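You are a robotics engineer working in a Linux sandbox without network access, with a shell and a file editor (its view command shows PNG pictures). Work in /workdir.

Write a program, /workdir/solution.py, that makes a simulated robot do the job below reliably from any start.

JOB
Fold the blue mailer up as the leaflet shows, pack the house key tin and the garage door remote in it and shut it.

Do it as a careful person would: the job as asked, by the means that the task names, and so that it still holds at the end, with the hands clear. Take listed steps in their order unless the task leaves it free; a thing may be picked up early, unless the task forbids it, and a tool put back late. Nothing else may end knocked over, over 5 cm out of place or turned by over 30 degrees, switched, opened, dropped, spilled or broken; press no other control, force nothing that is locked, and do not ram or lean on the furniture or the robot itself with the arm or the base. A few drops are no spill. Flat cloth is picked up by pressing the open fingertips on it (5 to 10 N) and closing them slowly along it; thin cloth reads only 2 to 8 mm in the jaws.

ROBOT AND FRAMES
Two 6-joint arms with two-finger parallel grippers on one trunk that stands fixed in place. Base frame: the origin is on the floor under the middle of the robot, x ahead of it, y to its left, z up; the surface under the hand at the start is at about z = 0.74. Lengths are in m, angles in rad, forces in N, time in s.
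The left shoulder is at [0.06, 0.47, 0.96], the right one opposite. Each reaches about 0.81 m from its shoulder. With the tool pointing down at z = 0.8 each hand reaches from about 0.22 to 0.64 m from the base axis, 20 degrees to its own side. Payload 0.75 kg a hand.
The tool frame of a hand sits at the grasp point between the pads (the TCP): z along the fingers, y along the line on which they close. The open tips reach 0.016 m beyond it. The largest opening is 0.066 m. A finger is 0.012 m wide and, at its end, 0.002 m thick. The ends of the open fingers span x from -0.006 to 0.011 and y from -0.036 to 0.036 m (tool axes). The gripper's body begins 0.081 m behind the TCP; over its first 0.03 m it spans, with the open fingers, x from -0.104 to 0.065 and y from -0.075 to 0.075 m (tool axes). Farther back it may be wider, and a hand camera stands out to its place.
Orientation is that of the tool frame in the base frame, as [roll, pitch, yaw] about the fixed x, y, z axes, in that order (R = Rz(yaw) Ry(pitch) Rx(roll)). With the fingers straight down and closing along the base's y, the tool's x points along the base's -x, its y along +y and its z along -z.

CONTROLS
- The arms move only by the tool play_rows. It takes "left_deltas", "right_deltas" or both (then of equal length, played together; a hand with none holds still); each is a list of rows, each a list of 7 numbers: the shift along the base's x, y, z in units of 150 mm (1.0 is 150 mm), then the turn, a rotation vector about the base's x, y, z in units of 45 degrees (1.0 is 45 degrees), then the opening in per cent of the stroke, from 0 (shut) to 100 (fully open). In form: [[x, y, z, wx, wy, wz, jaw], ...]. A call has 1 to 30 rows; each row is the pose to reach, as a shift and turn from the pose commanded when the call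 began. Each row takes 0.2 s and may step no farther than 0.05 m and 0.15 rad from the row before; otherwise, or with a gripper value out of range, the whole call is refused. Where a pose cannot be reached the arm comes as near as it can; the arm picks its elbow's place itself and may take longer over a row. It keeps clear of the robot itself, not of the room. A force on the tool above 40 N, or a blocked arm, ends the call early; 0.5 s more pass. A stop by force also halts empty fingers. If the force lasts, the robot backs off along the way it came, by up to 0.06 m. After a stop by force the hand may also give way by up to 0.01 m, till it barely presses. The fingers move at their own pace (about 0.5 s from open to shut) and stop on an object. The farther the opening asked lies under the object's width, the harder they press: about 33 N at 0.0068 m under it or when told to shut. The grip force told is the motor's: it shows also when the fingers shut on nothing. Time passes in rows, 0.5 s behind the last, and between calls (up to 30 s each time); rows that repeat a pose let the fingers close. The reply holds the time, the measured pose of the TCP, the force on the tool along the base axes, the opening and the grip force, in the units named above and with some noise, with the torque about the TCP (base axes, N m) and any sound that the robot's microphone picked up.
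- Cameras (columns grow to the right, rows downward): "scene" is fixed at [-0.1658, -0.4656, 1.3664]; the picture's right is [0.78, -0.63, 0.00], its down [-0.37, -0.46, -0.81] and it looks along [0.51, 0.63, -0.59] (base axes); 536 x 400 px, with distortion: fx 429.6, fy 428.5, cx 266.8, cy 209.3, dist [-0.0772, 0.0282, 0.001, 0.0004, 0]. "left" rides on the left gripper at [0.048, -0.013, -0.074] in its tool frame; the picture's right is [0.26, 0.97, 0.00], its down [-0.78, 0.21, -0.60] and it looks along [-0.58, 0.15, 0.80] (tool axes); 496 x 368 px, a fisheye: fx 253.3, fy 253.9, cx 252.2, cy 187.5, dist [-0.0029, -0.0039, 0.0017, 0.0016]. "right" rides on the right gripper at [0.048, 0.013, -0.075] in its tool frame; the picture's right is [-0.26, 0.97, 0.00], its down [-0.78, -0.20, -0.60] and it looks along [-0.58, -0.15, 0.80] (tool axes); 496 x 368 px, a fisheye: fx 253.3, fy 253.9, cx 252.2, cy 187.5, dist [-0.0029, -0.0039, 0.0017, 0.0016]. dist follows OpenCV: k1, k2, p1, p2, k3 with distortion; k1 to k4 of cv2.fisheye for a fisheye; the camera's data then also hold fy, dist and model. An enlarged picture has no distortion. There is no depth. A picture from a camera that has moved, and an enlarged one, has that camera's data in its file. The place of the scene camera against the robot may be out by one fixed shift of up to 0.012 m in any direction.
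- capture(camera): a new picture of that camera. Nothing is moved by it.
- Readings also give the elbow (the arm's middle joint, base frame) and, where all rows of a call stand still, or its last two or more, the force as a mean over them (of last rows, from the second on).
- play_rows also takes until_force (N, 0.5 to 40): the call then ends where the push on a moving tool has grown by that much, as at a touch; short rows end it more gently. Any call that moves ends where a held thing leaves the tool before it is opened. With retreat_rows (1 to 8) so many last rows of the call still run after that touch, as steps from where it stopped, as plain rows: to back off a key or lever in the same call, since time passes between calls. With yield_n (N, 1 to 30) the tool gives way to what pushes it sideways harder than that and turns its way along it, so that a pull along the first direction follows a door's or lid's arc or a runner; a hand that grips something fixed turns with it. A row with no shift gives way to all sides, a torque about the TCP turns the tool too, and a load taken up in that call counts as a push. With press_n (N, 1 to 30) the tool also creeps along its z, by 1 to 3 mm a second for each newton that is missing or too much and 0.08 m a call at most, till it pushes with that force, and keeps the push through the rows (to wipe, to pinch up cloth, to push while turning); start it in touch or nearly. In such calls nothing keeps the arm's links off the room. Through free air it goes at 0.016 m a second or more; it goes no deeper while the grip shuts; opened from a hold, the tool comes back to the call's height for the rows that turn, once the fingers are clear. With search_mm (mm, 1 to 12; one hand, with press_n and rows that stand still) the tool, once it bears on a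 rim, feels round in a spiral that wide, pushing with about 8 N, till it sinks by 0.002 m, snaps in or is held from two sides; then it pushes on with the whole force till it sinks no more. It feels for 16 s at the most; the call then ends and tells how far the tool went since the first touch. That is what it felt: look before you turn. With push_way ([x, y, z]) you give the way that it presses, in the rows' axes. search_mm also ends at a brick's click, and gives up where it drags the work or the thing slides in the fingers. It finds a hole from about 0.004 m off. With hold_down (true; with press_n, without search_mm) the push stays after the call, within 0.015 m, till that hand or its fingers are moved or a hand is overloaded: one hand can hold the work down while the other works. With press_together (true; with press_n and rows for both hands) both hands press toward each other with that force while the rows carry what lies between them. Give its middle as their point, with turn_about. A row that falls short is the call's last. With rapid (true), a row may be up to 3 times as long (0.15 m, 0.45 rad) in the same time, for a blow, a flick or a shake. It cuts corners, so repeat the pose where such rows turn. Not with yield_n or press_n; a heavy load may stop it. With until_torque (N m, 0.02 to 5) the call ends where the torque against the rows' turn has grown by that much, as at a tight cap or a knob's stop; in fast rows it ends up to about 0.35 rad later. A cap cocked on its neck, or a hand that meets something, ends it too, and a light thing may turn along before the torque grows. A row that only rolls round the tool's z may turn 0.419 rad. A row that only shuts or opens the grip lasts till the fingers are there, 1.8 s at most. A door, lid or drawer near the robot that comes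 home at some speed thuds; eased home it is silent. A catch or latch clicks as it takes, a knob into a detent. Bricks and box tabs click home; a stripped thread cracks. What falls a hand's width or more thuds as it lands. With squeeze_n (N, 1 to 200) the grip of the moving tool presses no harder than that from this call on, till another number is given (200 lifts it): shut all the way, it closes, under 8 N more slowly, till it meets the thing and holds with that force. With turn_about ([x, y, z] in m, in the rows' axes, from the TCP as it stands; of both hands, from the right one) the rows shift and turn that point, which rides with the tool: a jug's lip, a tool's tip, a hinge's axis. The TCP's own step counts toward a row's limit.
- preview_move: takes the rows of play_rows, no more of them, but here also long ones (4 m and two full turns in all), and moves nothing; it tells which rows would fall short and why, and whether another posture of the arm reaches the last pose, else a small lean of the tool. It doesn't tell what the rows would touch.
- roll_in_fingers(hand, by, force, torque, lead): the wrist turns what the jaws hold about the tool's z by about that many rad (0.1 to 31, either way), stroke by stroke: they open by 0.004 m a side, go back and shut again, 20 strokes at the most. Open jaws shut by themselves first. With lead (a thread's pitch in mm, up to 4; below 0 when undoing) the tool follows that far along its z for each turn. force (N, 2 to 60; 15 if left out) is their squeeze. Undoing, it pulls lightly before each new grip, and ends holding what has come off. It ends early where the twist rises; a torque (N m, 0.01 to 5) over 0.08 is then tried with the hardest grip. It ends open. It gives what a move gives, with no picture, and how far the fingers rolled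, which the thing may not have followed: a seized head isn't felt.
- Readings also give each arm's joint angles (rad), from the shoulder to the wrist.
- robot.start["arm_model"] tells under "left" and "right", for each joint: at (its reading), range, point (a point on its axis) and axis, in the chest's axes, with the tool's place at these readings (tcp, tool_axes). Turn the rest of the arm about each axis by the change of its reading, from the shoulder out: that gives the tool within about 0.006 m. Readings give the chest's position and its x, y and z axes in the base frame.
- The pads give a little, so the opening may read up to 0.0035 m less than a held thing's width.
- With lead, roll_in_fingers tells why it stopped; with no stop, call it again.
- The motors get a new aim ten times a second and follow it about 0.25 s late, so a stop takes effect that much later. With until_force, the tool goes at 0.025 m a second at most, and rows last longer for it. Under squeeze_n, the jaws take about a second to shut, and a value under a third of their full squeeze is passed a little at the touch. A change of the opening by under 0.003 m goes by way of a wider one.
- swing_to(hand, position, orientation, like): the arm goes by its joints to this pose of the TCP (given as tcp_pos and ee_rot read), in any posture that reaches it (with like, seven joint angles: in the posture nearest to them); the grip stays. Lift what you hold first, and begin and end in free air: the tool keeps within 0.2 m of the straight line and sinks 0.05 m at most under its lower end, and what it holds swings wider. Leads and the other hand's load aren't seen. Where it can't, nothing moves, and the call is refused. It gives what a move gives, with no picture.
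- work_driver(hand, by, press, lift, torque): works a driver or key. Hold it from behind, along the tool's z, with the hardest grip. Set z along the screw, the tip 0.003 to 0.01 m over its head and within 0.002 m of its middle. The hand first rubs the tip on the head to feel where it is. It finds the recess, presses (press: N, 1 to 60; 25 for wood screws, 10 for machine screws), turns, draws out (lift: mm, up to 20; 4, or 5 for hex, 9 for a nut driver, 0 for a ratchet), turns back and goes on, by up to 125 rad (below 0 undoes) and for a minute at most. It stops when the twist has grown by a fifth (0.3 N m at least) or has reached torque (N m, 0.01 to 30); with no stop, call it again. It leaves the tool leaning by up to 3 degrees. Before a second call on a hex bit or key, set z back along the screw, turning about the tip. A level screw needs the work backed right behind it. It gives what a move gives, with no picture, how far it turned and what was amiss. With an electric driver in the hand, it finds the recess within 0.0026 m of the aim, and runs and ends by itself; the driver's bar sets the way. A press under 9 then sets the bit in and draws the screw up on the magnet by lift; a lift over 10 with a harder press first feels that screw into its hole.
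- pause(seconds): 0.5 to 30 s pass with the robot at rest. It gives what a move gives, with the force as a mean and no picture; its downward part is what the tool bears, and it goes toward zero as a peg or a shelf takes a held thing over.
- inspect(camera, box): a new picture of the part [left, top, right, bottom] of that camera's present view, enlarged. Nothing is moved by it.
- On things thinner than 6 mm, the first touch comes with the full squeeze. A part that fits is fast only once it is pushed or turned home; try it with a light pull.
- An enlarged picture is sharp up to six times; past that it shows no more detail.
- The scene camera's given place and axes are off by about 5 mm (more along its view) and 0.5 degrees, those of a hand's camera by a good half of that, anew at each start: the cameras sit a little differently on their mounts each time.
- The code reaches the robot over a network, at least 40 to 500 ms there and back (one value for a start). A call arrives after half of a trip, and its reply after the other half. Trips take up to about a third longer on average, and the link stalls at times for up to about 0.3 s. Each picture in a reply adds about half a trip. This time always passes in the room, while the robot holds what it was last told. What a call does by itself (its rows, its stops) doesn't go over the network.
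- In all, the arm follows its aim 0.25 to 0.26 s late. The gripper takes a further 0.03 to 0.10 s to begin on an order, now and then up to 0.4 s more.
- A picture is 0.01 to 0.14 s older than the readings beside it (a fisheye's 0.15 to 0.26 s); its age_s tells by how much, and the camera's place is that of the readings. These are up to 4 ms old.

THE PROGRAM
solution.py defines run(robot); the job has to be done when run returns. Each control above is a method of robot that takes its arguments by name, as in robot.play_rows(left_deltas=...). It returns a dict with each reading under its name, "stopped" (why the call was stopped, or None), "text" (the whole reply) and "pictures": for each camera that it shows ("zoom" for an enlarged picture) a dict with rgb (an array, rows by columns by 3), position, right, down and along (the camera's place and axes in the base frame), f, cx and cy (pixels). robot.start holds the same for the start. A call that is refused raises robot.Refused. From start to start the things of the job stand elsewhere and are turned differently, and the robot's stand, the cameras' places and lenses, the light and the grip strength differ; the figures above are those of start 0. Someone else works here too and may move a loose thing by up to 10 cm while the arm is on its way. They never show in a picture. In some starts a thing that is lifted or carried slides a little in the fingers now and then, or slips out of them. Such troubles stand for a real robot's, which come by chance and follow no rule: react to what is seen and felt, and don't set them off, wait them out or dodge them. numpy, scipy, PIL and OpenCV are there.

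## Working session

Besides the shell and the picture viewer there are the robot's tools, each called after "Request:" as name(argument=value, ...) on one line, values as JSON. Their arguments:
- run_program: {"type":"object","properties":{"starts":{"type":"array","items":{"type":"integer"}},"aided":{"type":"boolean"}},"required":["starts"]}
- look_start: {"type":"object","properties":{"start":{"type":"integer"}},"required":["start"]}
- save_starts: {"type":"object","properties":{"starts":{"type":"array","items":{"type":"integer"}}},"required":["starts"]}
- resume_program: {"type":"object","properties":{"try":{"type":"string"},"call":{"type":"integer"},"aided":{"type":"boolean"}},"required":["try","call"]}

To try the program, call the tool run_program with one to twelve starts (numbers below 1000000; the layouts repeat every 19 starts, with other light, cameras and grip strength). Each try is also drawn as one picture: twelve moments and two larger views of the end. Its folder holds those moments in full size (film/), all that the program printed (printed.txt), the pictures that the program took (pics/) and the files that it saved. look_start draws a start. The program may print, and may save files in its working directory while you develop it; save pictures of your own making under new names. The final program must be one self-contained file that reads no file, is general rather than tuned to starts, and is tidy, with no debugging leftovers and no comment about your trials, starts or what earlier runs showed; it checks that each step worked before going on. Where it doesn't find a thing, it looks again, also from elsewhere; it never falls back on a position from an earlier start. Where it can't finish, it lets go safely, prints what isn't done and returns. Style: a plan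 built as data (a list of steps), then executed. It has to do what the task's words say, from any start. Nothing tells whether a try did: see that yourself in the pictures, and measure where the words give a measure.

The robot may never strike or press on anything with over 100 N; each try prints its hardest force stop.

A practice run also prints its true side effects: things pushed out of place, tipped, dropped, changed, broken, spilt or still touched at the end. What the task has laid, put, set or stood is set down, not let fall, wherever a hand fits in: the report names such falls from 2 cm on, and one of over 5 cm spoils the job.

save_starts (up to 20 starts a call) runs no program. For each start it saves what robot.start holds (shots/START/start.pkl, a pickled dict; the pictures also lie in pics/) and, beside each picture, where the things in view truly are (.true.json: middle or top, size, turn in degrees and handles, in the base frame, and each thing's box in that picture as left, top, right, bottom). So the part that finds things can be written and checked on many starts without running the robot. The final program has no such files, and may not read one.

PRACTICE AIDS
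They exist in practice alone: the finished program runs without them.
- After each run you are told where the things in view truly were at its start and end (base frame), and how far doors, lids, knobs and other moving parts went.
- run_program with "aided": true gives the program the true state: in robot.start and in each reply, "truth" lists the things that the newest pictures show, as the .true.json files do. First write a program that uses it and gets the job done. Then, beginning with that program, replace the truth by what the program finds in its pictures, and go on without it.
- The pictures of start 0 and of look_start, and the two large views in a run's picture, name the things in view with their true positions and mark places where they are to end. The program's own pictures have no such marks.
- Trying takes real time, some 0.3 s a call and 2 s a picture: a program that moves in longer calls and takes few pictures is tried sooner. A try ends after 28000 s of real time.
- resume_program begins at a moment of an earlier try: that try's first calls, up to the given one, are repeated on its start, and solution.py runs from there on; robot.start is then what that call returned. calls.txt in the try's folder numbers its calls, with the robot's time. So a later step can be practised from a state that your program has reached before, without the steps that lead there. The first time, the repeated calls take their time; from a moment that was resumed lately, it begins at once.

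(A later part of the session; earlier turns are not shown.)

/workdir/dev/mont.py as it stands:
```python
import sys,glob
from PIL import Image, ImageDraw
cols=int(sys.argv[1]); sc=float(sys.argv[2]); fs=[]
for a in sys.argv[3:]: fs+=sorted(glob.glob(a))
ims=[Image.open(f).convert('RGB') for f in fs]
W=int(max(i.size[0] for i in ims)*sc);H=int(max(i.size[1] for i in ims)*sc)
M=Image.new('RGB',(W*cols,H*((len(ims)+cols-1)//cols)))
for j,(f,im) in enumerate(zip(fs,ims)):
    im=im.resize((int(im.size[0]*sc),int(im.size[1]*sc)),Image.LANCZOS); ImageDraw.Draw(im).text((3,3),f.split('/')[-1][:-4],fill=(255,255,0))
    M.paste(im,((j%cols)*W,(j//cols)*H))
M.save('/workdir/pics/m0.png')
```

View /workdir/pics/m0.png

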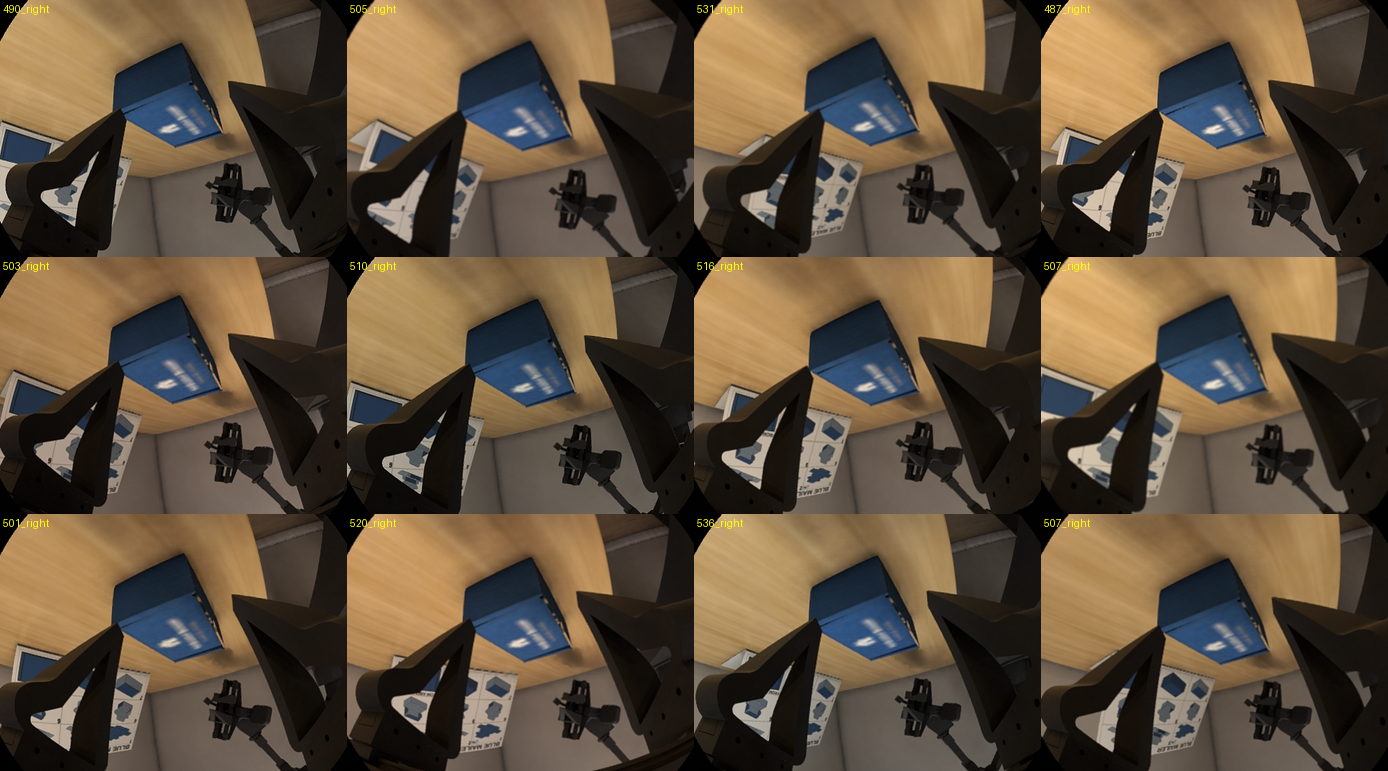

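Request:
run_program(starts=[124,125,126,127,128,129,130])

```text
start 124: the program ran to its end; ended at 935 s after 475 calls; force stops 0; side effects: none; picture: runs/085_start124/film.png
truly, at the start (base frame, m): blue mailer middle [0.409, 0.117, 0.742], turned -93.0 degrees; house key tin middle [0.368, 0.359, 0.75], turned -38.0 degrees; blue mailer inside top [0.413, 0.117, 0.743], turned -93.0 degrees; garage door remote middle [0.396, -0.259, 0.748], turned 34.0 degrees; blue mailer left wall top middle [0.416, 0.261, 0.742], turned to -0.0 degrees (shut 90.0, open 0.0); blue mailer left inner wall middle [0.417, 0.293, 0.741], turned to -0.0 degrees (shut 90.0, open 0.0); blue mailer left outer wall middle [0.414, 0.229, 0.742], turned to 0.0 degrees (shut 90.0, open 0.0); blue mailer left back ear middle [0.488, 0.213, 0.742], turned to 0.0 degrees (shut 90.0, open 0.0); blue mailer left front ear middle [0.34, 0.22, 0.742], turned to -0.0 degrees (shut 90.0, open 0.0); blue mailer left lid wing middle [0.562, 0.203, 0.742], turned to -0.0 degrees (shut 90.0, open 0.0); blue mailer back wall middle [0.485, 0.113, 0.742], turned to -0.0 degrees (shut 90.0, open 0.0); blue mailer lid middle [0.559, 0.11, 0.742], turned to 0.0 degrees (shut 90.0, open 0.0); blue mailer front wall middle [0.334, 0.12, 0.742], turned to 0.0 degrees (shut 90.0, open 0.0); blue mailer tuck flap middle [0.629, 0.107, 0.741], turned to 0.0 degrees (shut 90.0, open 0.0); blue mailer right front ear middle [0.331, 0.02, 0.742], turned to -0.0 degrees (shut 90.0, open 0.0); blue mailer right inner wall middle [0.401, -0.059, 0.742], turned to -0.0 degrees (shut 90.0, open 0.0)
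truly, at the end (base frame, m): blue mailer middle [0.391, 0.013, 0.741], turned -94.0 degrees; house key tin middle [0.389, 0.01, 0.751], turned -92.0 degrees; blue mailer inside top [0.395, 0.013, 0.743], turned -94.0 degrees; garage door remote middle [0.389, 0.004, 0.767], turned 86.0 degrees; blue mailer right wall top middle [0.386, -0.067, 0.799], turned to 90.5 degrees (shut 90.0, open 0.0); blue mailer right front ear middle [0.359, -0.066, 0.769], turned to 89.4 degrees (shut 90.0, open 0.0); blue mailer right outer wall middle [0.386, -0.071, 0.771], turned to 89.5 degrees (shut 90.0, open 0.0); blue mailer right inner wall middle [0.386, -0.064, 0.771], turned to 88.8 degrees (shut 90.0, open 0.0); blue mailer right lid wing middle [0.389, -0.054, 0.777], turned to 103.2 degrees (shut 90.0, open 0.0); blue mailer left wall top middle [0.396, 0.093, 0.799], turned to 91.3 degrees (shut 90.0, open 0.0); blue mailer right back ear middle [0.412, -0.069, 0.769], turned to 89.4 degrees (shut 90.0, open 0.0); blue mailer left outer wall middle [0.396, 0.096, 0.771], turned to 89.5 degrees (shut 90.0, open 0.0); blue mailer left inner wall middle [0.395, 0.089, 0.771], turned to 88.0 degrees (shut 90.0, open 0.0); blue mailer left front ear middle [0.369, 0.094, 0.769], turned to 89.4 degrees (shut 90.0, open 0.0); blue mailer left lid wing middle [0.397, 0.08, 0.777], turned to 103.3 degrees (shut 90.0, open 0.0); blue mailer lid middle [0.391, 0.013, 0.797], turned to 92.0 degrees (shut 90.0, open 0.0)
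truly, parts that move: blue mailer left wall top turns from 90 (shut) to 0 (open) degrees: -0 at the start, -0 to 92.2 on the way, 91.3 at the end; blue mailer left inner wall turns from 90 (shut) to 0 (open) degrees: -0 at the start, -0 to 110 on the way, 88 at the end; blue mailer left outer wall turns from 90 (shut) to 0 (open) degrees: 0 at the start, 0 to 90.6 on the way, 89.5 at the end; blue mailer left back ear turns from 90 (shut) to 0 (open) degrees: 0 at the start, -32.7 to 172 on the way, 89.4 at the end; blue mailer left front ear turns from 90 (shut) to 0 (open) degrees: -0 at the start, -46.8 to 152.8 on the way, 89.4 at the end; blue mailer left lid wing turns from 90 (shut) to 0 (open) degrees: -0 at the start, -1.1 to 172 on the way, 103.3 at the end; blue mailer back wall turns from 90 (shut) to 0 (open) degrees: -0 at the start, -0.4 to 150.1 on the way, 90.9 at the end; blue mailer lid turns from 90 (shut) to 0 (open) degrees: 0 at the start, -104.7 to 95.3 on the way, 92 at the end

start 125: the program ran to its end; ended at 780 s after 458 calls; force stops 0; side effects: none; picture: runs/085_start125/film.png
truly, at the start (base frame, m): blue mailer middle [0.37, 0.053, 0.741], turned -97.0 degrees; house key tin middle [0.443, 0.358, 0.748], turned 157.0 degrees; blue mailer inside top [0.373, 0.052, 0.743], turned -97.0 degrees; garage door remote middle [0.381, -0.262, 0.748], turned -5.0 degrees; blue mailer right front ear middle [0.284, -0.038, 0.741], turned to -0.0 degrees (shut 90.0, open 0.0); blue mailer right outer wall middle [0.356, -0.059, 0.741], turned to -0.0 degrees (shut 90.0, open 0.0); blue mailer right wall top middle [0.353, -0.091, 0.741], turned to -0.0 degrees (shut 90.0, open 0.0); blue mailer right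 inner wall middle [0.349, -0.122, 0.741], turned to -0.0 degrees (shut 90.0, open 0.0); blue mailer front wall middle [0.295, 0.062, 0.741], turned to 0.0 degrees (shut 90.0, open 0.0); blue mailer right back ear middle [0.431, -0.055, 0.741], turned to 0.0 degrees (shut 90.0, open 0.0); blue mailer back wall middle [0.445, 0.044, 0.741], turned to -0.0 degrees (shut 90.0, open 0.0); blue mailer left wall top middle [0.387, 0.197, 0.741], turned to -0.0 degrees (shut 90.0, open 0.0); blue mailer left inner wall middle [0.39, 0.228, 0.741], turned to -0.0 degrees (shut 90.0, open 0.0); blue mailer left outer wall middle [0.383, 0.164, 0.741], turned to -0.0 degrees (shut 90.0, open 0.0); blue mailer left front ear middle [0.308, 0.161, 0.741], turned to -0.0 degrees (shut 90.0, open 0.0); blue mailer right lid wing middle [0.507, -0.057, 0.741], turned to 0.0 degrees (shut 90.0, open 0.0)
truly, at the end (base frame, m): blue mailer middle [0.397, 0.01, 0.741], turned -95.0 degrees; house key tin middle [0.396, 0.006, 0.751], turned 85.0 degrees; blue mailer inside top [0.401, 0.01, 0.743], turned -95.0 degrees; garage door remote middle [0.397, -0.002, 0.767], turned 85.0 degrees; blue mailer right wall top middle [0.39, -0.07, 0.8], turned to 83.0 degrees (shut 90.0, open 0.0); blue mailer right front ear middle [0.364, -0.068, 0.769], turned to 89.4 degrees (shut 90.0, open 0.0); blue mailer right outer wall middle [0.39, -0.073, 0.771], turned to 89.6 degrees (shut 90.0, open 0.0); blue mailer left wall top middle [0.403, 0.09, 0.8], turned to 87.7 degrees (shut 90.0, open 0.0); blue mailer right inner wall middle [0.391, -0.066, 0.772], turned to 96.2 degrees (shut 90.0, open 0.0); blue mailer right lid wing middle [0.394, -0.057, 0.777], turned to 103.3 degrees (shut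 90.0, open 0.0); blue mailer right back ear middle [0.416, -0.072, 0.769], turned to 89.4 degrees (shut 90.0, open 0.0); blue mailer left outer wall middle [0.404, 0.093, 0.771], turned to 89.5 degrees (shut 90.0, open 0.0); blue mailer left inner wall middle [0.403, 0.086, 0.772], turned to 91.6 degrees (shut 90.0, open 0.0); blue mailer left lid wing middle [0.405, 0.077, 0.777], turned to 103.3 degrees (shut 90.0, open 0.0); blue mailer left front ear middle [0.377, 0.092, 0.769], turned to 89.4 degrees (shut 90.0, open 0.0); blue mailer lid middle [0.398, 0.01, 0.797], turned to 92.3 degrees (shut 90.0, open 0.0)
truly, parts that move: blue mailer right front ear turns from 90 (shut) to 0 (open) degrees: -0 at the start, -85.5 to 148.4 on the way, 89.4 at the end; blue mailer right outer wall turns from 90 (shut) to 0 (open) degrees: -0 at the start, -2.1 to 90.6 on the way, 89.6 at the end; blue mailer right wall top turns from 90 (shut) to 0 (open) degrees: -0 at the start, -0 to 85.7 on the way, 83 at the end; blue mailer right inner wall turns from 90 (shut) to 0 (open) degrees: -0 at the start, -0 to 111.9 on the way, 96.2 at the end; blue mailer front wall turns from 90 (shut) to 0 (open) degrees: 0 at the start, -0.7 to 151.8 on the way, 89.9 at the end; blue mailer right back ear turns from 90 (shut) to 0 (open) degrees: 0 at the start, -31.6 to 172 on the way, 89.4 at the end; blue mailer back wall turns from 90 (shut) to 0 (open) degrees: -0 at the start, -0.3 to 150.2 on the way, 90.6 at the end; blue mailer left wall top turns from 90 (shut) to 0 (open) degrees: -0 at the start, -0 to 88 on the way, 87.7 at the end

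start 126: the program ran to its end; ended at 755 s after 442 calls; force stops 0; side effects: none; picture: runs/085_start126/film.png
truly, at the start (base frame, m): blue mailer middle [0.37, 0.03, 0.741], turned -69.0 degrees; house key tin middle [0.396, 0.36, 0.748], turned -164.0 degrees; blue mailer inside top [0.374, 0.032, 0.743], turned -69.0 degrees; garage door remote middle [0.355, -0.279, 0.748], turned 49.0 degrees; blue mailer right front ear middle [0.337, -0.09, 0.741], turned to -0.0 degrees (shut 90.0, open 0.0); blue mailer right outer wall middle [0.411, -0.075, 0.741], turned to -0.0 degrees (shut 90.0, open 0.0); blue mailer right wall top middle [0.422, -0.105, 0.741], turned to -0.0 degrees (shut 90.0, open 0.0); blue mailer right inner wall middle [0.434, -0.134, 0.741], turned to -0.0 degrees (shut 90.0, open 0.0); blue mailer front wall middle [0.3, 0.003, 0.741], turned to 0.0 degrees (shut 90.0, open 0.0); blue mailer right back ear middle [0.475, -0.036, 0.741], turned to 0.0 degrees (shut 90.0, open 0.0); blue mailer back wall middle [0.441, 0.057, 0.741], turned to -0.0 degrees (shut 90.0, open 0.0); blue mailer left front ear middle [0.265, 0.097, 0.741], turned to -0.0 degrees (shut 90.0, open 0.0); blue mailer right lid wing middle [0.543, -0.003, 0.741], turned to 0.0 degrees (shut 90.0, open 0.0); blue mailer left outer wall middle [0.329, 0.135, 0.741], turned to -0.0 degrees (shut 90.0, open 0.0); blue mailer left inner wall middle [0.306, 0.195, 0.741], turned to -0.0 degrees (shut 90.0, open 0.0); blue mailer left wall top middle [0.318, 0.165, 0.741], turned to -0.0 degrees (shut 90.0, open 0.0)
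truly, at the end (base frame, m): blue mailer middle [0.392, 0.017, 0.741], turned -97.0 degrees; house key tin middle [0.384, 0.012, 0.751], turned 85.0 degrees; blue mailer inside top [0.396, 0.016, 0.743], turned -97.0 degrees; garage door remote middle [0.385, 0.003, 0.767], turned 83.0 degrees; blue mailer right wall top middle [0.381, -0.063, 0.799], turned to 91.6 degrees (shut 90.0, open 0.0); blue mailer right front ear middle [0.355, -0.059, 0.769], turned to 89.4 degrees (shut 90.0, open 0.0); blue mailer right outer wall middle [0.381, -0.066, 0.771], turned to 89.5 degrees (shut 90.0, open 0.0); blue mailer left wall top middle [0.402, 0.096, 0.799], turned to 91.6 degrees (shut 90.0, open 0.0); blue mailer right inner wall middle [0.382, -0.059, 0.771], turned to 87.7 degrees (shut 90.0, open 0.0); blue mailer right lid wing middle [0.385, -0.05, 0.777], turned to 103.2 degrees (shut 90.0, open 0.0); blue mailer right back ear middle [0.407, -0.066, 0.768], turned to 89.4 degrees (shut 90.0, open 0.0); blue mailer left outer wall middle [0.402, 0.1, 0.771], turned to 89.5 degrees (shut 90.0, open 0.0); blue mailer left inner wall middle [0.401, 0.093, 0.771], turned to 87.6 degrees (shut 90.0, open 0.0); blue mailer left front ear middle [0.375, 0.1, 0.769], turned to 89.4 degrees (shut 90.0, open 0.0); blue mailer left lid wing middle [0.402, 0.083, 0.777], turned to 103.2 degrees (shut 90.0, open 0.0); blue mailer lid middle [0.392, 0.017, 0.797], turned to 91.6 degrees (shut 90.0, open 0.0)
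truly, parts that move: blue mailer right front ear turns from 90 (shut) to 0 (open) degrees: -0 at the start, -31.7 to 151.4 on the way, 89.4 at the end; blue mailer right outer wall turns from 90 (shut) to 0 (open) degrees: -0 at the start, -0 to 90.6 on the way, 89.5 at the end; blue mailer right wall top turns from 90 (shut) to 0 (open) degrees: -0 at the start, -0 to 93.7 on the way, 91.6 at the end; blue mailer right inner wall turns from 90 (shut) to 0 (open) degrees: -0 at the start, -0 to 112.6 on the way, 87.7 at the end; blue mailer front wall turns from 90 (shut) to 0 (open) degrees: 0 at the start, -1.1 to 148 on the way, 89.1 at the end; blue mailer right back ear turns from 90 (shut) to 0 (open) degrees: 0 at the start, -56 to 172 on the way, 89.4 at the end; blue mailer back wall turns from 90 (shut) to 0 (open) degrees: -0 at the start, -0.4 to 156.3 on the way, 91.3 at the end; blue mailer left front ear turns from 90 (shut) to 0 (open) degrees: -0 at the start, -84.2 to 147.1 on the way, 89.4 at the end

start 127: the program ran to its end; ended at 938 s after 516 calls; force stops 0; side effects: none; picture: runs/085_start127/film.png
truly, at the start (base frame, m): blue mailer middle [0.433, 0.089, 0.742], turned -54.0 degrees; house key tin middle [0.436, 0.322, 0.748], turned 135.0 degrees; blue mailer inside top [0.437, 0.091, 0.743], turned -54.0 degrees; garage door remote middle [0.429, -0.267, 0.748], turned -106.0 degrees; blue mailer right front ear middle [0.433, -0.036, 0.742], turned to -0.0 degrees (shut 90.0, open 0.0); blue mailer left outer wall middle [0.367, 0.179, 0.742], turned to -0.0 degrees (shut 90.0, open 0.0); blue mailer left wall top middle [0.347, 0.205, 0.742], turned to -0.0 degrees (shut 90.0, open 0.0); blue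 mailer left inner wall middle [0.329, 0.231, 0.742], turned to -0.0 degrees (shut 90.0, open 0.0); blue mailer front wall middle [0.373, 0.044, 0.742], turned to -0.0 degrees (shut 90.0, open 0.0); blue mailer left back ear middle [0.434, 0.213, 0.742], turned to 0.0 degrees (shut 90.0, open 0.0); blue mailer left front ear middle [0.315, 0.125, 0.742], turned to -0.0 degrees (shut 90.0, open 0.0); blue mailer right outer wall middle [0.5, -0.002, 0.742], turned to -0.0 degrees (shut 90.0, open 0.0); blue mailer left lid wing middle [0.498, 0.252, 0.742], turned to -0.0 degrees (shut 90.0, open 0.0); blue mailer back wall middle [0.494, 0.134, 0.742], turned to -0.0 degrees (shut 90.0, open 0.0); blue mailer right wall top middle [0.519, -0.028, 0.742], turned to -0.0 degrees (shut 90.0, open 0.0); blue mailer right inner wall middle [0.538, -0.053, 0.742], turned to -0.0 degrees (shut 90.0, open 0.0)
truly, at the end (base frame, m): blue mailer middle [0.405, 0.011, 0.741], turned -95.0 degrees; house key tin middle [0.402, 0.005, 0.751], turned 86.0 degrees; blue mailer inside top [0.409, 0.011, 0.743], turned -95.0 degrees; garage door remote middle [0.399, -0.001, 0.767], turned -94.0 degrees; blue mailer right wall top middle [0.398, -0.069, 0.799], turned to 90.7 degrees (shut 90.0, open 0.0); blue mailer right front ear middle [0.372, -0.066, 0.769], turned to 89.4 degrees (shut 90.0, open 0.0); blue mailer right outer wall middle [0.397, -0.072, 0.771], turned to 89.5 degrees (shut 90.0, open 0.0); blue mailer left wall top middle [0.412, 0.091, 0.799], turned to 90.6 degrees (shut 90.0, open 0.0); blue mailer right inner wall middle [0.398, -0.065, 0.771], turned to 88.6 degrees (shut 90.0, open 0.0); blue mailer right lid wing middle [0.402, -0.056, 0.777],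 turned to 103.2 degrees (shut 90.0, open 0.0); blue mailer right back ear middle [0.424, -0.071, 0.769], turned to 89.4 degrees (shut 90.0, open 0.0); blue mailer left outer wall middle [0.412, 0.094, 0.771], turned to 89.5 degrees (shut 90.0, open 0.0); blue mailer left inner wall middle [0.412, 0.087, 0.771], turned to 88.7 degrees (shut 90.0, open 0.0); blue mailer left front ear middle [0.386, 0.093, 0.769], turned to 89.4 degrees (shut 90.0, open 0.0); blue mailer left lid wing middle [0.414, 0.078, 0.777], turned to 103.3 degrees (shut 90.0, open 0.0); blue mailer lid middle [0.406, 0.011, 0.797], turned to 92.8 degrees (shut 90.0, open 0.0)
truly, parts that move: blue mailer right front ear turns from 90 (shut) to 0 (open) degrees: -0 at the start, -93.8 to 150.2 on the way, 89.4 at the end; blue mailer left outer wall turns from 90 (shut) to 0 (open) degrees: -0 at the start, -0.1 to 90.6 on the way, 89.5 at the end; blue mailer left wall top turns from 90 (shut) to 0 (open) degrees: -0 at the start, -0 to 95.5 on the way, 90.6 at the end; blue mailer left inner wall turns from 90 (shut) to 0 (open) degrees: -0 at the start, -0 to 111.6 on the way, 88.7 at the end; blue mailer front wall turns from 90 (shut) to 0 (open) degrees: -0 at the start, -1.1 to 152.5 on the way, 90.2 at the end; blue mailer left back ear turns from 90 (shut) to 0 (open) degrees: 0 at the start, -52 to 172 on the way, 89.3 at the end; blue mailer left front ear turns from 90 (shut) to 0 (open) degrees: -0 at the start, -49.3 to 150.7 on the way, 89.4 at the end; blue mailer right outer wall turns from 90 (shut) to 0 (open) degrees: -0 at the start, -0.5 to 90.6 on the way, 89.5 at the end
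Could not fold the back wall up: the lid is not between the fingers

start 128: the program ran to its end; ended at 788 s after 459 calls; force stops 0; side effects: none; picture: runs/085_start128/film.png
truly, at the start (base frame, m): blue mailer middle [0.412, 0.165, 0.742], turned -74.0 degrees; house key tin middle [0.389, 0.427, 0.748], turned 95.0 degrees; blue mailer inside top [0.416, 0.167, 0.743], turned -74.0 degrees; garage door remote middle [0.373, -0.275, 0.748], turned -129.0 degrees; blue mailer left wall top middle [0.372, 0.305, 0.742], turned to -0.0 degrees (shut 90.0, open 0.0); blue mailer left outer wall middle [0.381, 0.274, 0.742], turned to -0.0 degrees (shut 90.0, open 0.0); blue mailer left inner wall middle [0.364, 0.335, 0.742], turned to -0.0 degrees (shut 90.0, open 0.0); blue mailer left back ear middle [0.456, 0.282, 0.742], turned to 0.0 degrees (shut 90.0, open 0.0); blue mailer left front ear middle [0.313, 0.242, 0.742], turned to -0.0 degrees (shut 90.0, open 0.0); blue mailer left lid wing middle [0.53, 0.295, 0.742], turned to -0.0 degrees (shut 90.0, open 0.0); blue mailer back wall middle [0.485, 0.186, 0.742], turned to -0.0 degrees (shut 90.0, open 0.0); blue mailer front wall middle [0.339, 0.145, 0.742], turned to -0.0 degrees (shut 90.0, open 0.0); blue mailer lid middle [0.556, 0.206, 0.742], turned to -0.0 degrees (shut 90.0, open 0.0); blue mailer right back ear middle [0.51, 0.089, 0.742], turned to -0.0 degrees (shut 90.0, open 0.0); blue mailer right outer wall middle [0.442, 0.057, 0.742], turned to -0.0 degrees (shut 90.0, open 0.0); blue mailer right front ear middle [0.368, 0.049, 0.742], turned to -0.0 degrees (shut 90.0, open 0.0)
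truly, at the end (base frame, m): blue mailer middle [0.384, 0.018, 0.741], turned -98.0 degrees; house key tin middle [0.378, 0.009, 0.751], turned 81.0 degrees; blue mailer inside top [0.388, 0.017, 0.743], turned -98.0 degrees; garage door remote middle [0.377, 0.003, 0.767], turned -99.0 degrees; blue mailer right wall top middle [0.373, -0.062, 0.799], turned to 92.9 degrees (shut 90.0, open 0.0); blue mailer left wall top middle [0.395, 0.097, 0.799], turned to 93.0 degrees (shut 90.0, open 0.0); blue mailer right front ear middle [0.347, -0.058, 0.769], turned to 89.4 degrees (shut 90.0, open 0.0); blue mailer right outer wall middle [0.373, -0.065, 0.771], turned to 89.5 degrees (shut 90.0, open 0.0); blue mailer right inner wall middle [0.374, -0.058, 0.771], turned to 86.4 degrees (shut 90.0, open 0.0); blue mailer right lid wing middle [0.377, -0.049, 0.777], turned to 103.2 degrees (shut 90.0, open 0.0); blue mailer right back ear middle [0.399, -0.065, 0.768], turned to 89.4 degrees (shut 90.0, open 0.0); blue mailer left outer wall middle [0.395, 0.1, 0.771], turned to 89.5 degrees (shut 90.0, open 0.0); blue mailer left inner wall middle [0.394, 0.093, 0.771], turned to 86.3 degrees (shut 90.0, open 0.0); blue mailer left front ear middle [0.368, 0.101, 0.769], turned to 89.4 degrees (shut 90.0, open 0.0); blue mailer left lid wing middle [0.395, 0.084, 0.777], turned to 103.2 degrees (shut 90.0, open 0.0); blue mailer lid middle [0.384, 0.018, 0.797], turned to 91.6 degrees (shut 90.0, open 0.0)
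truly, parts that move: blue mailer left wall top turns from 90 (shut) to 0 (open) degrees: -0 at the start, -0 to 94.4 on the way, 93 at the end; blue mailer left outer wall turns from 90 (shut) to 0 (open) degrees: -0 at the start, -2 to 90.6 on the way, 89.5 at the end; blue mailer left inner wall turns from 90 (shut) to 0 (open) degrees: -0 at the start, -0 to 108.5 on the way, 86.3 at the end; blue mailer left back ear turns from 90 (shut) to 0 (open) degrees: 0 at the start, -51 to 172 on the way, 89.4 at the end; blue mailer left front ear turns from 90 (shut) to 0 (open) degrees: -0 at the start, -82.4 to 147 on the way, 89.4 at the end; blue mailer left lid wing turns from 90 (shut) to 0 (open) degrees: -0 at the start, -0 to 172 on the way, 103.2 at the end; blue mailer back wall turns from 90 (shut) to 0 (open) degrees: -0 at the start, -0.7 to 154.7 on the way, 91.3 at the end; blue mailer front wall turns from 90 (shut) to 0 (open) degrees: -0 at the start, -1.1 to 149.4 on the way, 89.1 at the end

start 129: the program ran to its end; ended at 860 s after 459 calls; force stops 0; side effects: none; picture: runs/085_start129/film.png
truly, at the start (base frame, m): blue mailer middle [0.392, 0.038, 0.741], turned -72.0 degrees; house key tin middle [0.394, 0.427, 0.748], turned -29.0 degrees; blue mailer inside top [0.396, 0.039, 0.743], turned -72.0 degrees; garage door remote middle [0.449, -0.241, 0.748], turned -80.0 degrees; blue mailer right front ear middle [0.354, -0.08, 0.741], turned to -0.0 degrees (shut 90.0, open 0.0); blue mailer right outer wall middle [0.428, -0.069, 0.741], turned to -0.0 degrees (shut 90.0, open 0.0); blue mailer front wall middle [0.321, 0.014, 0.741], turned to 0.0 degrees (shut 90.0, open 0.0); blue mailer right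 wall top middle [0.438, -0.099, 0.741], turned to -0.0 degrees (shut 90.0, open 0.0); blue mailer right inner wall middle [0.448, -0.129, 0.741], turned to -0.0 degrees (shut 90.0, open 0.0); blue mailer right back ear middle [0.494, -0.033, 0.741], turned to 0.0 degrees (shut 90.0, open 0.0); blue mailer back wall middle [0.464, 0.062, 0.741], turned to -0.0 degrees (shut 90.0, open 0.0); blue mailer left inner wall middle [0.336, 0.205, 0.741], turned to -0.0 degrees (shut 90.0, open 0.0); blue mailer left front ear middle [0.29, 0.11, 0.741], turned to -0.0 degrees (shut 90.0, open 0.0); blue mailer left back ear middle [0.431, 0.156, 0.741], turned to 0.0 degrees (shut 90.0, open 0.0); blue mailer left wall top middle [0.346, 0.176, 0.741], turned to -0.0 degrees (shut 90.0, open 0.0); blue mailer left lid wing middle [0.504, 0.173, 0.741], turned to 0.0 degrees (shut 90.0, open 0.0)
truly, at the end (base frame, m): blue mailer middle [0.408, 0.019, 0.741], turned -88.0 degrees; house key tin middle [0.402, 0.013, 0.751], turned -89.0 degrees; blue mailer inside top [0.412, 0.019, 0.743], turned -88.0 degrees; garage door remote middle [0.406, 0.004, 0.767], turned -89.0 degrees; blue mailer right wall top middle [0.411, -0.061, 0.799], turned to 90.5 degrees (shut 90.0, open 0.0); blue mailer right front ear middle [0.385, -0.062, 0.769], turned to 89.4 degrees (shut 90.0, open 0.0); blue mailer right outer wall middle [0.411, -0.065, 0.771], turned to 89.5 degrees (shut 90.0, open 0.0); blue mailer right inner wall middle [0.411, -0.058, 0.771], turned to 88.8 degrees (shut 90.0, open 0.0); blue mailer right lid wing middle [0.414, -0.048, 0.777], turned to 103.2 degrees (shut 90.0, open 0.0); blue mailer left wall top middle [0.404, 0.099, 0.799], turned to 91.3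 degrees (shut 90.0, open 0.0); blue mailer right back ear middle [0.438, -0.06, 0.769], turned to 89.4 degrees (shut 90.0, open 0.0); blue mailer left outer wall middle [0.404, 0.102, 0.771], turned to 89.5 degrees (shut 90.0, open 0.0); blue mailer left inner wall middle [0.404, 0.095, 0.771], turned to 88.0 degrees (shut 90.0, open 0.0); blue mailer left lid wing middle [0.408, 0.086, 0.777], turned to 103.2 degrees (shut 90.0, open 0.0); blue mailer left front ear middle [0.378, 0.098, 0.769], turned to 89.4 degrees (shut 90.0, open 0.0); blue mailer lid middle [0.409, 0.019, 0.797], turned to 93.0 degrees (shut 90.0, open 0.0)
truly, parts that move: blue mailer right front ear turns from 90 (shut) to 0 (open) degrees: -0 at the start, -31.8 to 151.7 on the way, 89.4 at the end; blue mailer right outer wall turns from 90 (shut) to 0 (open) degrees: -0 at the start, -0 to 90.6 on the way, 89.5 at the end; blue mailer front wall turns from 90 (shut) to 0 (open) degrees: 0 at the start, -1.2 to 148 on the way, 90.5 at the end; blue mailer right wall top turns from 90 (shut) to 0 (open) degrees: -0 at the start, -0 to 91.5 on the way, 90.5 at the end; blue mailer right inner wall turns from 90 (shut) to 0 (open) degrees: -0 at the start, -0 to 110.4 on the way, 88.8 at the end; blue mailer right back ear turns from 90 (shut) to 0 (open) degrees: 0 at the start, -31.6 to 172 on the way, 89.4 at the end; blue mailer back wall turns from 90 (shut) to 0 (open) degrees: -0 at the start, -0.3 to 149.8 on the way, 90 at the end; blue mailer left inner wall turns from 90 (shut) to 0 (open) degrees: -0 at the start, -0 to 110.6 on the way, 88 at the end

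start 130: the program ran to its end; ended at 933 s after 486 calls; force stops 0; side effects: none; picture: runs/085_start130/film.png
truly, at the start (base frame, m): blue mailer middle [0.407, 0.115, 0.742], turned -139.0 degrees; house key tin middle [0.452, 0.313, 0.748], turned -60.0 degrees; blue mailer inside top [0.409, 0.112, 0.743], turned -139.0 degrees; garage door remote middle [0.322, -0.259, 0.748], turned -159.0 degrees; blue mailer right back ear middle [0.38, -0.006, 0.742], turned to -0.0 degrees (shut 90.0, open 0.0); blue mailer right lid wing middle [0.435, -0.058, 0.742], turned to -0.0 degrees (shut 90.0, open 0.0); blue mailer right wall top middle [0.298, 0.02, 0.742], turned to -0.0 degrees (shut 90.0, open 0.0); blue mailer right inner wall middle [0.274, -0.001, 0.742], turned to -0.0 degrees (shut 90.0, open 0.0); blue mailer right outer wall middle [0.322, 0.041, 0.742], turned to -0.0 degrees (shut 90.0, open 0.0); blue mailer back wall middle [0.456, 0.059, 0.742], turned to -0.0 degrees (shut 90.0, open 0.0); blue mailer lid middle [0.505, 0.003, 0.742], turned to -0.0 degrees (shut 90.0, open 0.0); blue mailer right front ear middle [0.283, 0.105, 0.742], turned to -0.0 degrees (shut 90.0, open 0.0); blue mailer tuck flap middle [0.551, -0.05, 0.742], turned to 0.0 degrees (shut 90.0, open 0.0); blue mailer front wall middle [0.357, 0.172, 0.742], turned to -0.0 degrees (shut 90.0, open 0.0); blue mailer left front ear middle [0.433, 0.237, 0.742], turned to -0.0 degrees (shut 90.0, open 0.0); blue mailer left back ear middle [0.531, 0.126, 0.742], turned to 0.0 degrees (shut 90.0, open 0.0)
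truly, at the end (base frame, m): blue mailer middle [0.397, 0.01, 0.741], turned -94.0 degrees; house key tin middle [0.395, 0.01, 0.751], turned -93.0 degrees; blue mailer inside top [0.401, 0.01, 0.743], turned -94.0 degrees; garage door remote middle [0.396, 0.002, 0.767], turned -94.0 degrees; blue mailer right wall top middle [0.391, -0.07, 0.8], turned to 88.7 degrees (shut 90.0, open 0.0); blue mailer right front ear middle [0.364, -0.067, 0.769], turned to 89.4 degrees (shut 90.0, open 0.0); blue mailer right outer wall middle [0.391, -0.073, 0.771], turned to 89.5 degrees (shut 90.0, open 0.0); blue mailer right inner wall middle [0.391, -0.066, 0.771], turned to 90.6 degrees (shut 90.0, open 0.0); blue mailer right lid wing middle [0.393, -0.057, 0.777], turned to 103.2 degrees (shut 90.0, open 0.0); blue mailer left wall top middle [0.402, 0.09, 0.799], turned to 90.6 degrees (shut 90.0, open 0.0); blue mailer right back ear middle [0.417, -0.071, 0.768], turned to 89.4 degrees (shut 90.0, open 0.0); blue mailer left outer wall middle [0.403, 0.094, 0.771], turned to 89.5 degrees (shut 90.0, open 0.0); blue mailer left inner wall middle [0.402, 0.087, 0.771], turned to 88.7 degrees (shut 90.0, open 0.0); blue mailer left front ear middle [0.376, 0.092, 0.769], turned to 89.4 degrees (shut 90.0, open 0.0); blue mailer left lid wing middle [0.403, 0.077, 0.777], turned to 103.3 degrees (shut 90.0, open 0.0); blue mailer lid middle [0.397, 0.01, 0.797], turned to 91.7 degrees (shut 90.0, open 0.0)
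truly, parts that move: blue mailer right back ear turns from 90 (shut) to 0 (open) degrees: -0 at the start, -31.9 to 172 on the way, 89.4 at the end; blue mailer right lid wing turns from 90 (shut) to 0 (open) degrees: -0 at the start, -2.2 to 172 on the way, 103.2 at the end; blue mailer right wall top turns from 90 (shut) to 0 (open) degrees: -0 at the start, -0.3 to 89.7 on the way, 88.7 at the end; blue mailer right inner wall turns from 90 (shut) to 0 (open) degrees: -0 at the start, -0 to 110.7 on the way, 90.6 at the end; blue mailer right outer wall turns from 90 (shut) to 0 (open) degrees: -0 at the start, -0 to 90.6 on the way, 89.5 at the end; blue mailer back wall turns from 90 (shut) to 0 (open) degrees: -0 at the start, -0 to 150.5 on the way, 91.3 at the end; blue mailer lid turns from 90 (shut) to 0 (open) degrees: -0 at the start, -103.9 to 95.2 on the way, 91.7 at the end; blue mailer right front ear turns from 90 (shut) to 0 (open) degrees: -0 at the start, -65.4 to 150.2 on the way, 89.4 at the end
```

```bash
cd /workdir; cat runs/085_*/printed.txt; python3 dev/mont.py 4 0.7 $(for d in runs/085_*; do ls $d/pics/*_right.png | tail -1; done); cmp solution.py runs/085_start130/solution.py && cmp solution.py runs/084_start112/solution.py && echo "solution.py is the tested file"
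```

```text
Could not fold the back wall up: the lid is not between the fingers
solution.py is the tested file
```

View /workdir/pics/m0.png

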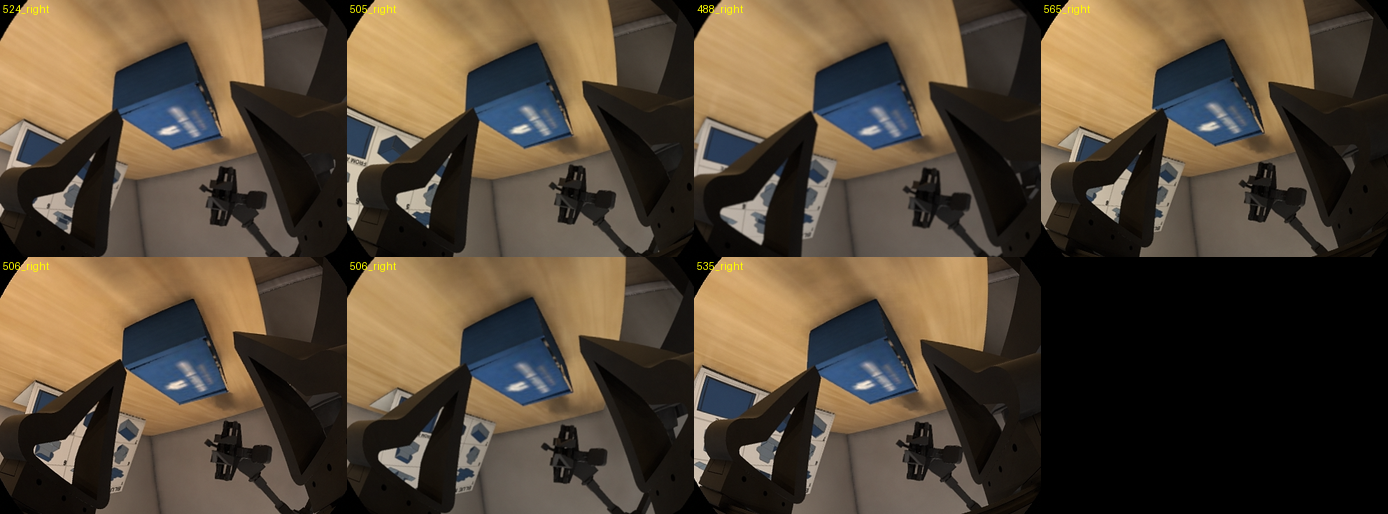

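View /workdir/runs/085_start127/film.png

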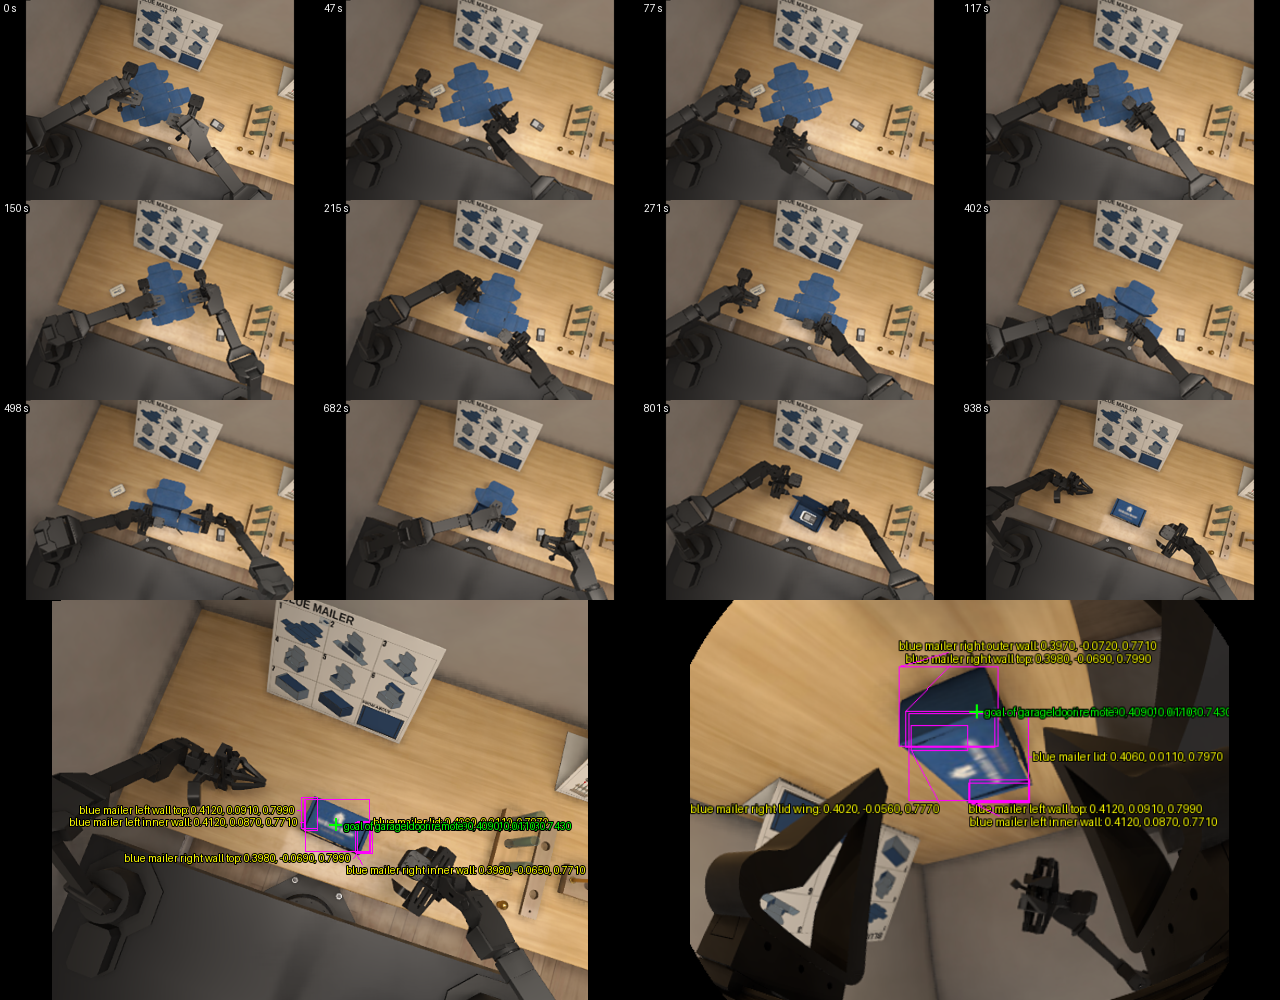

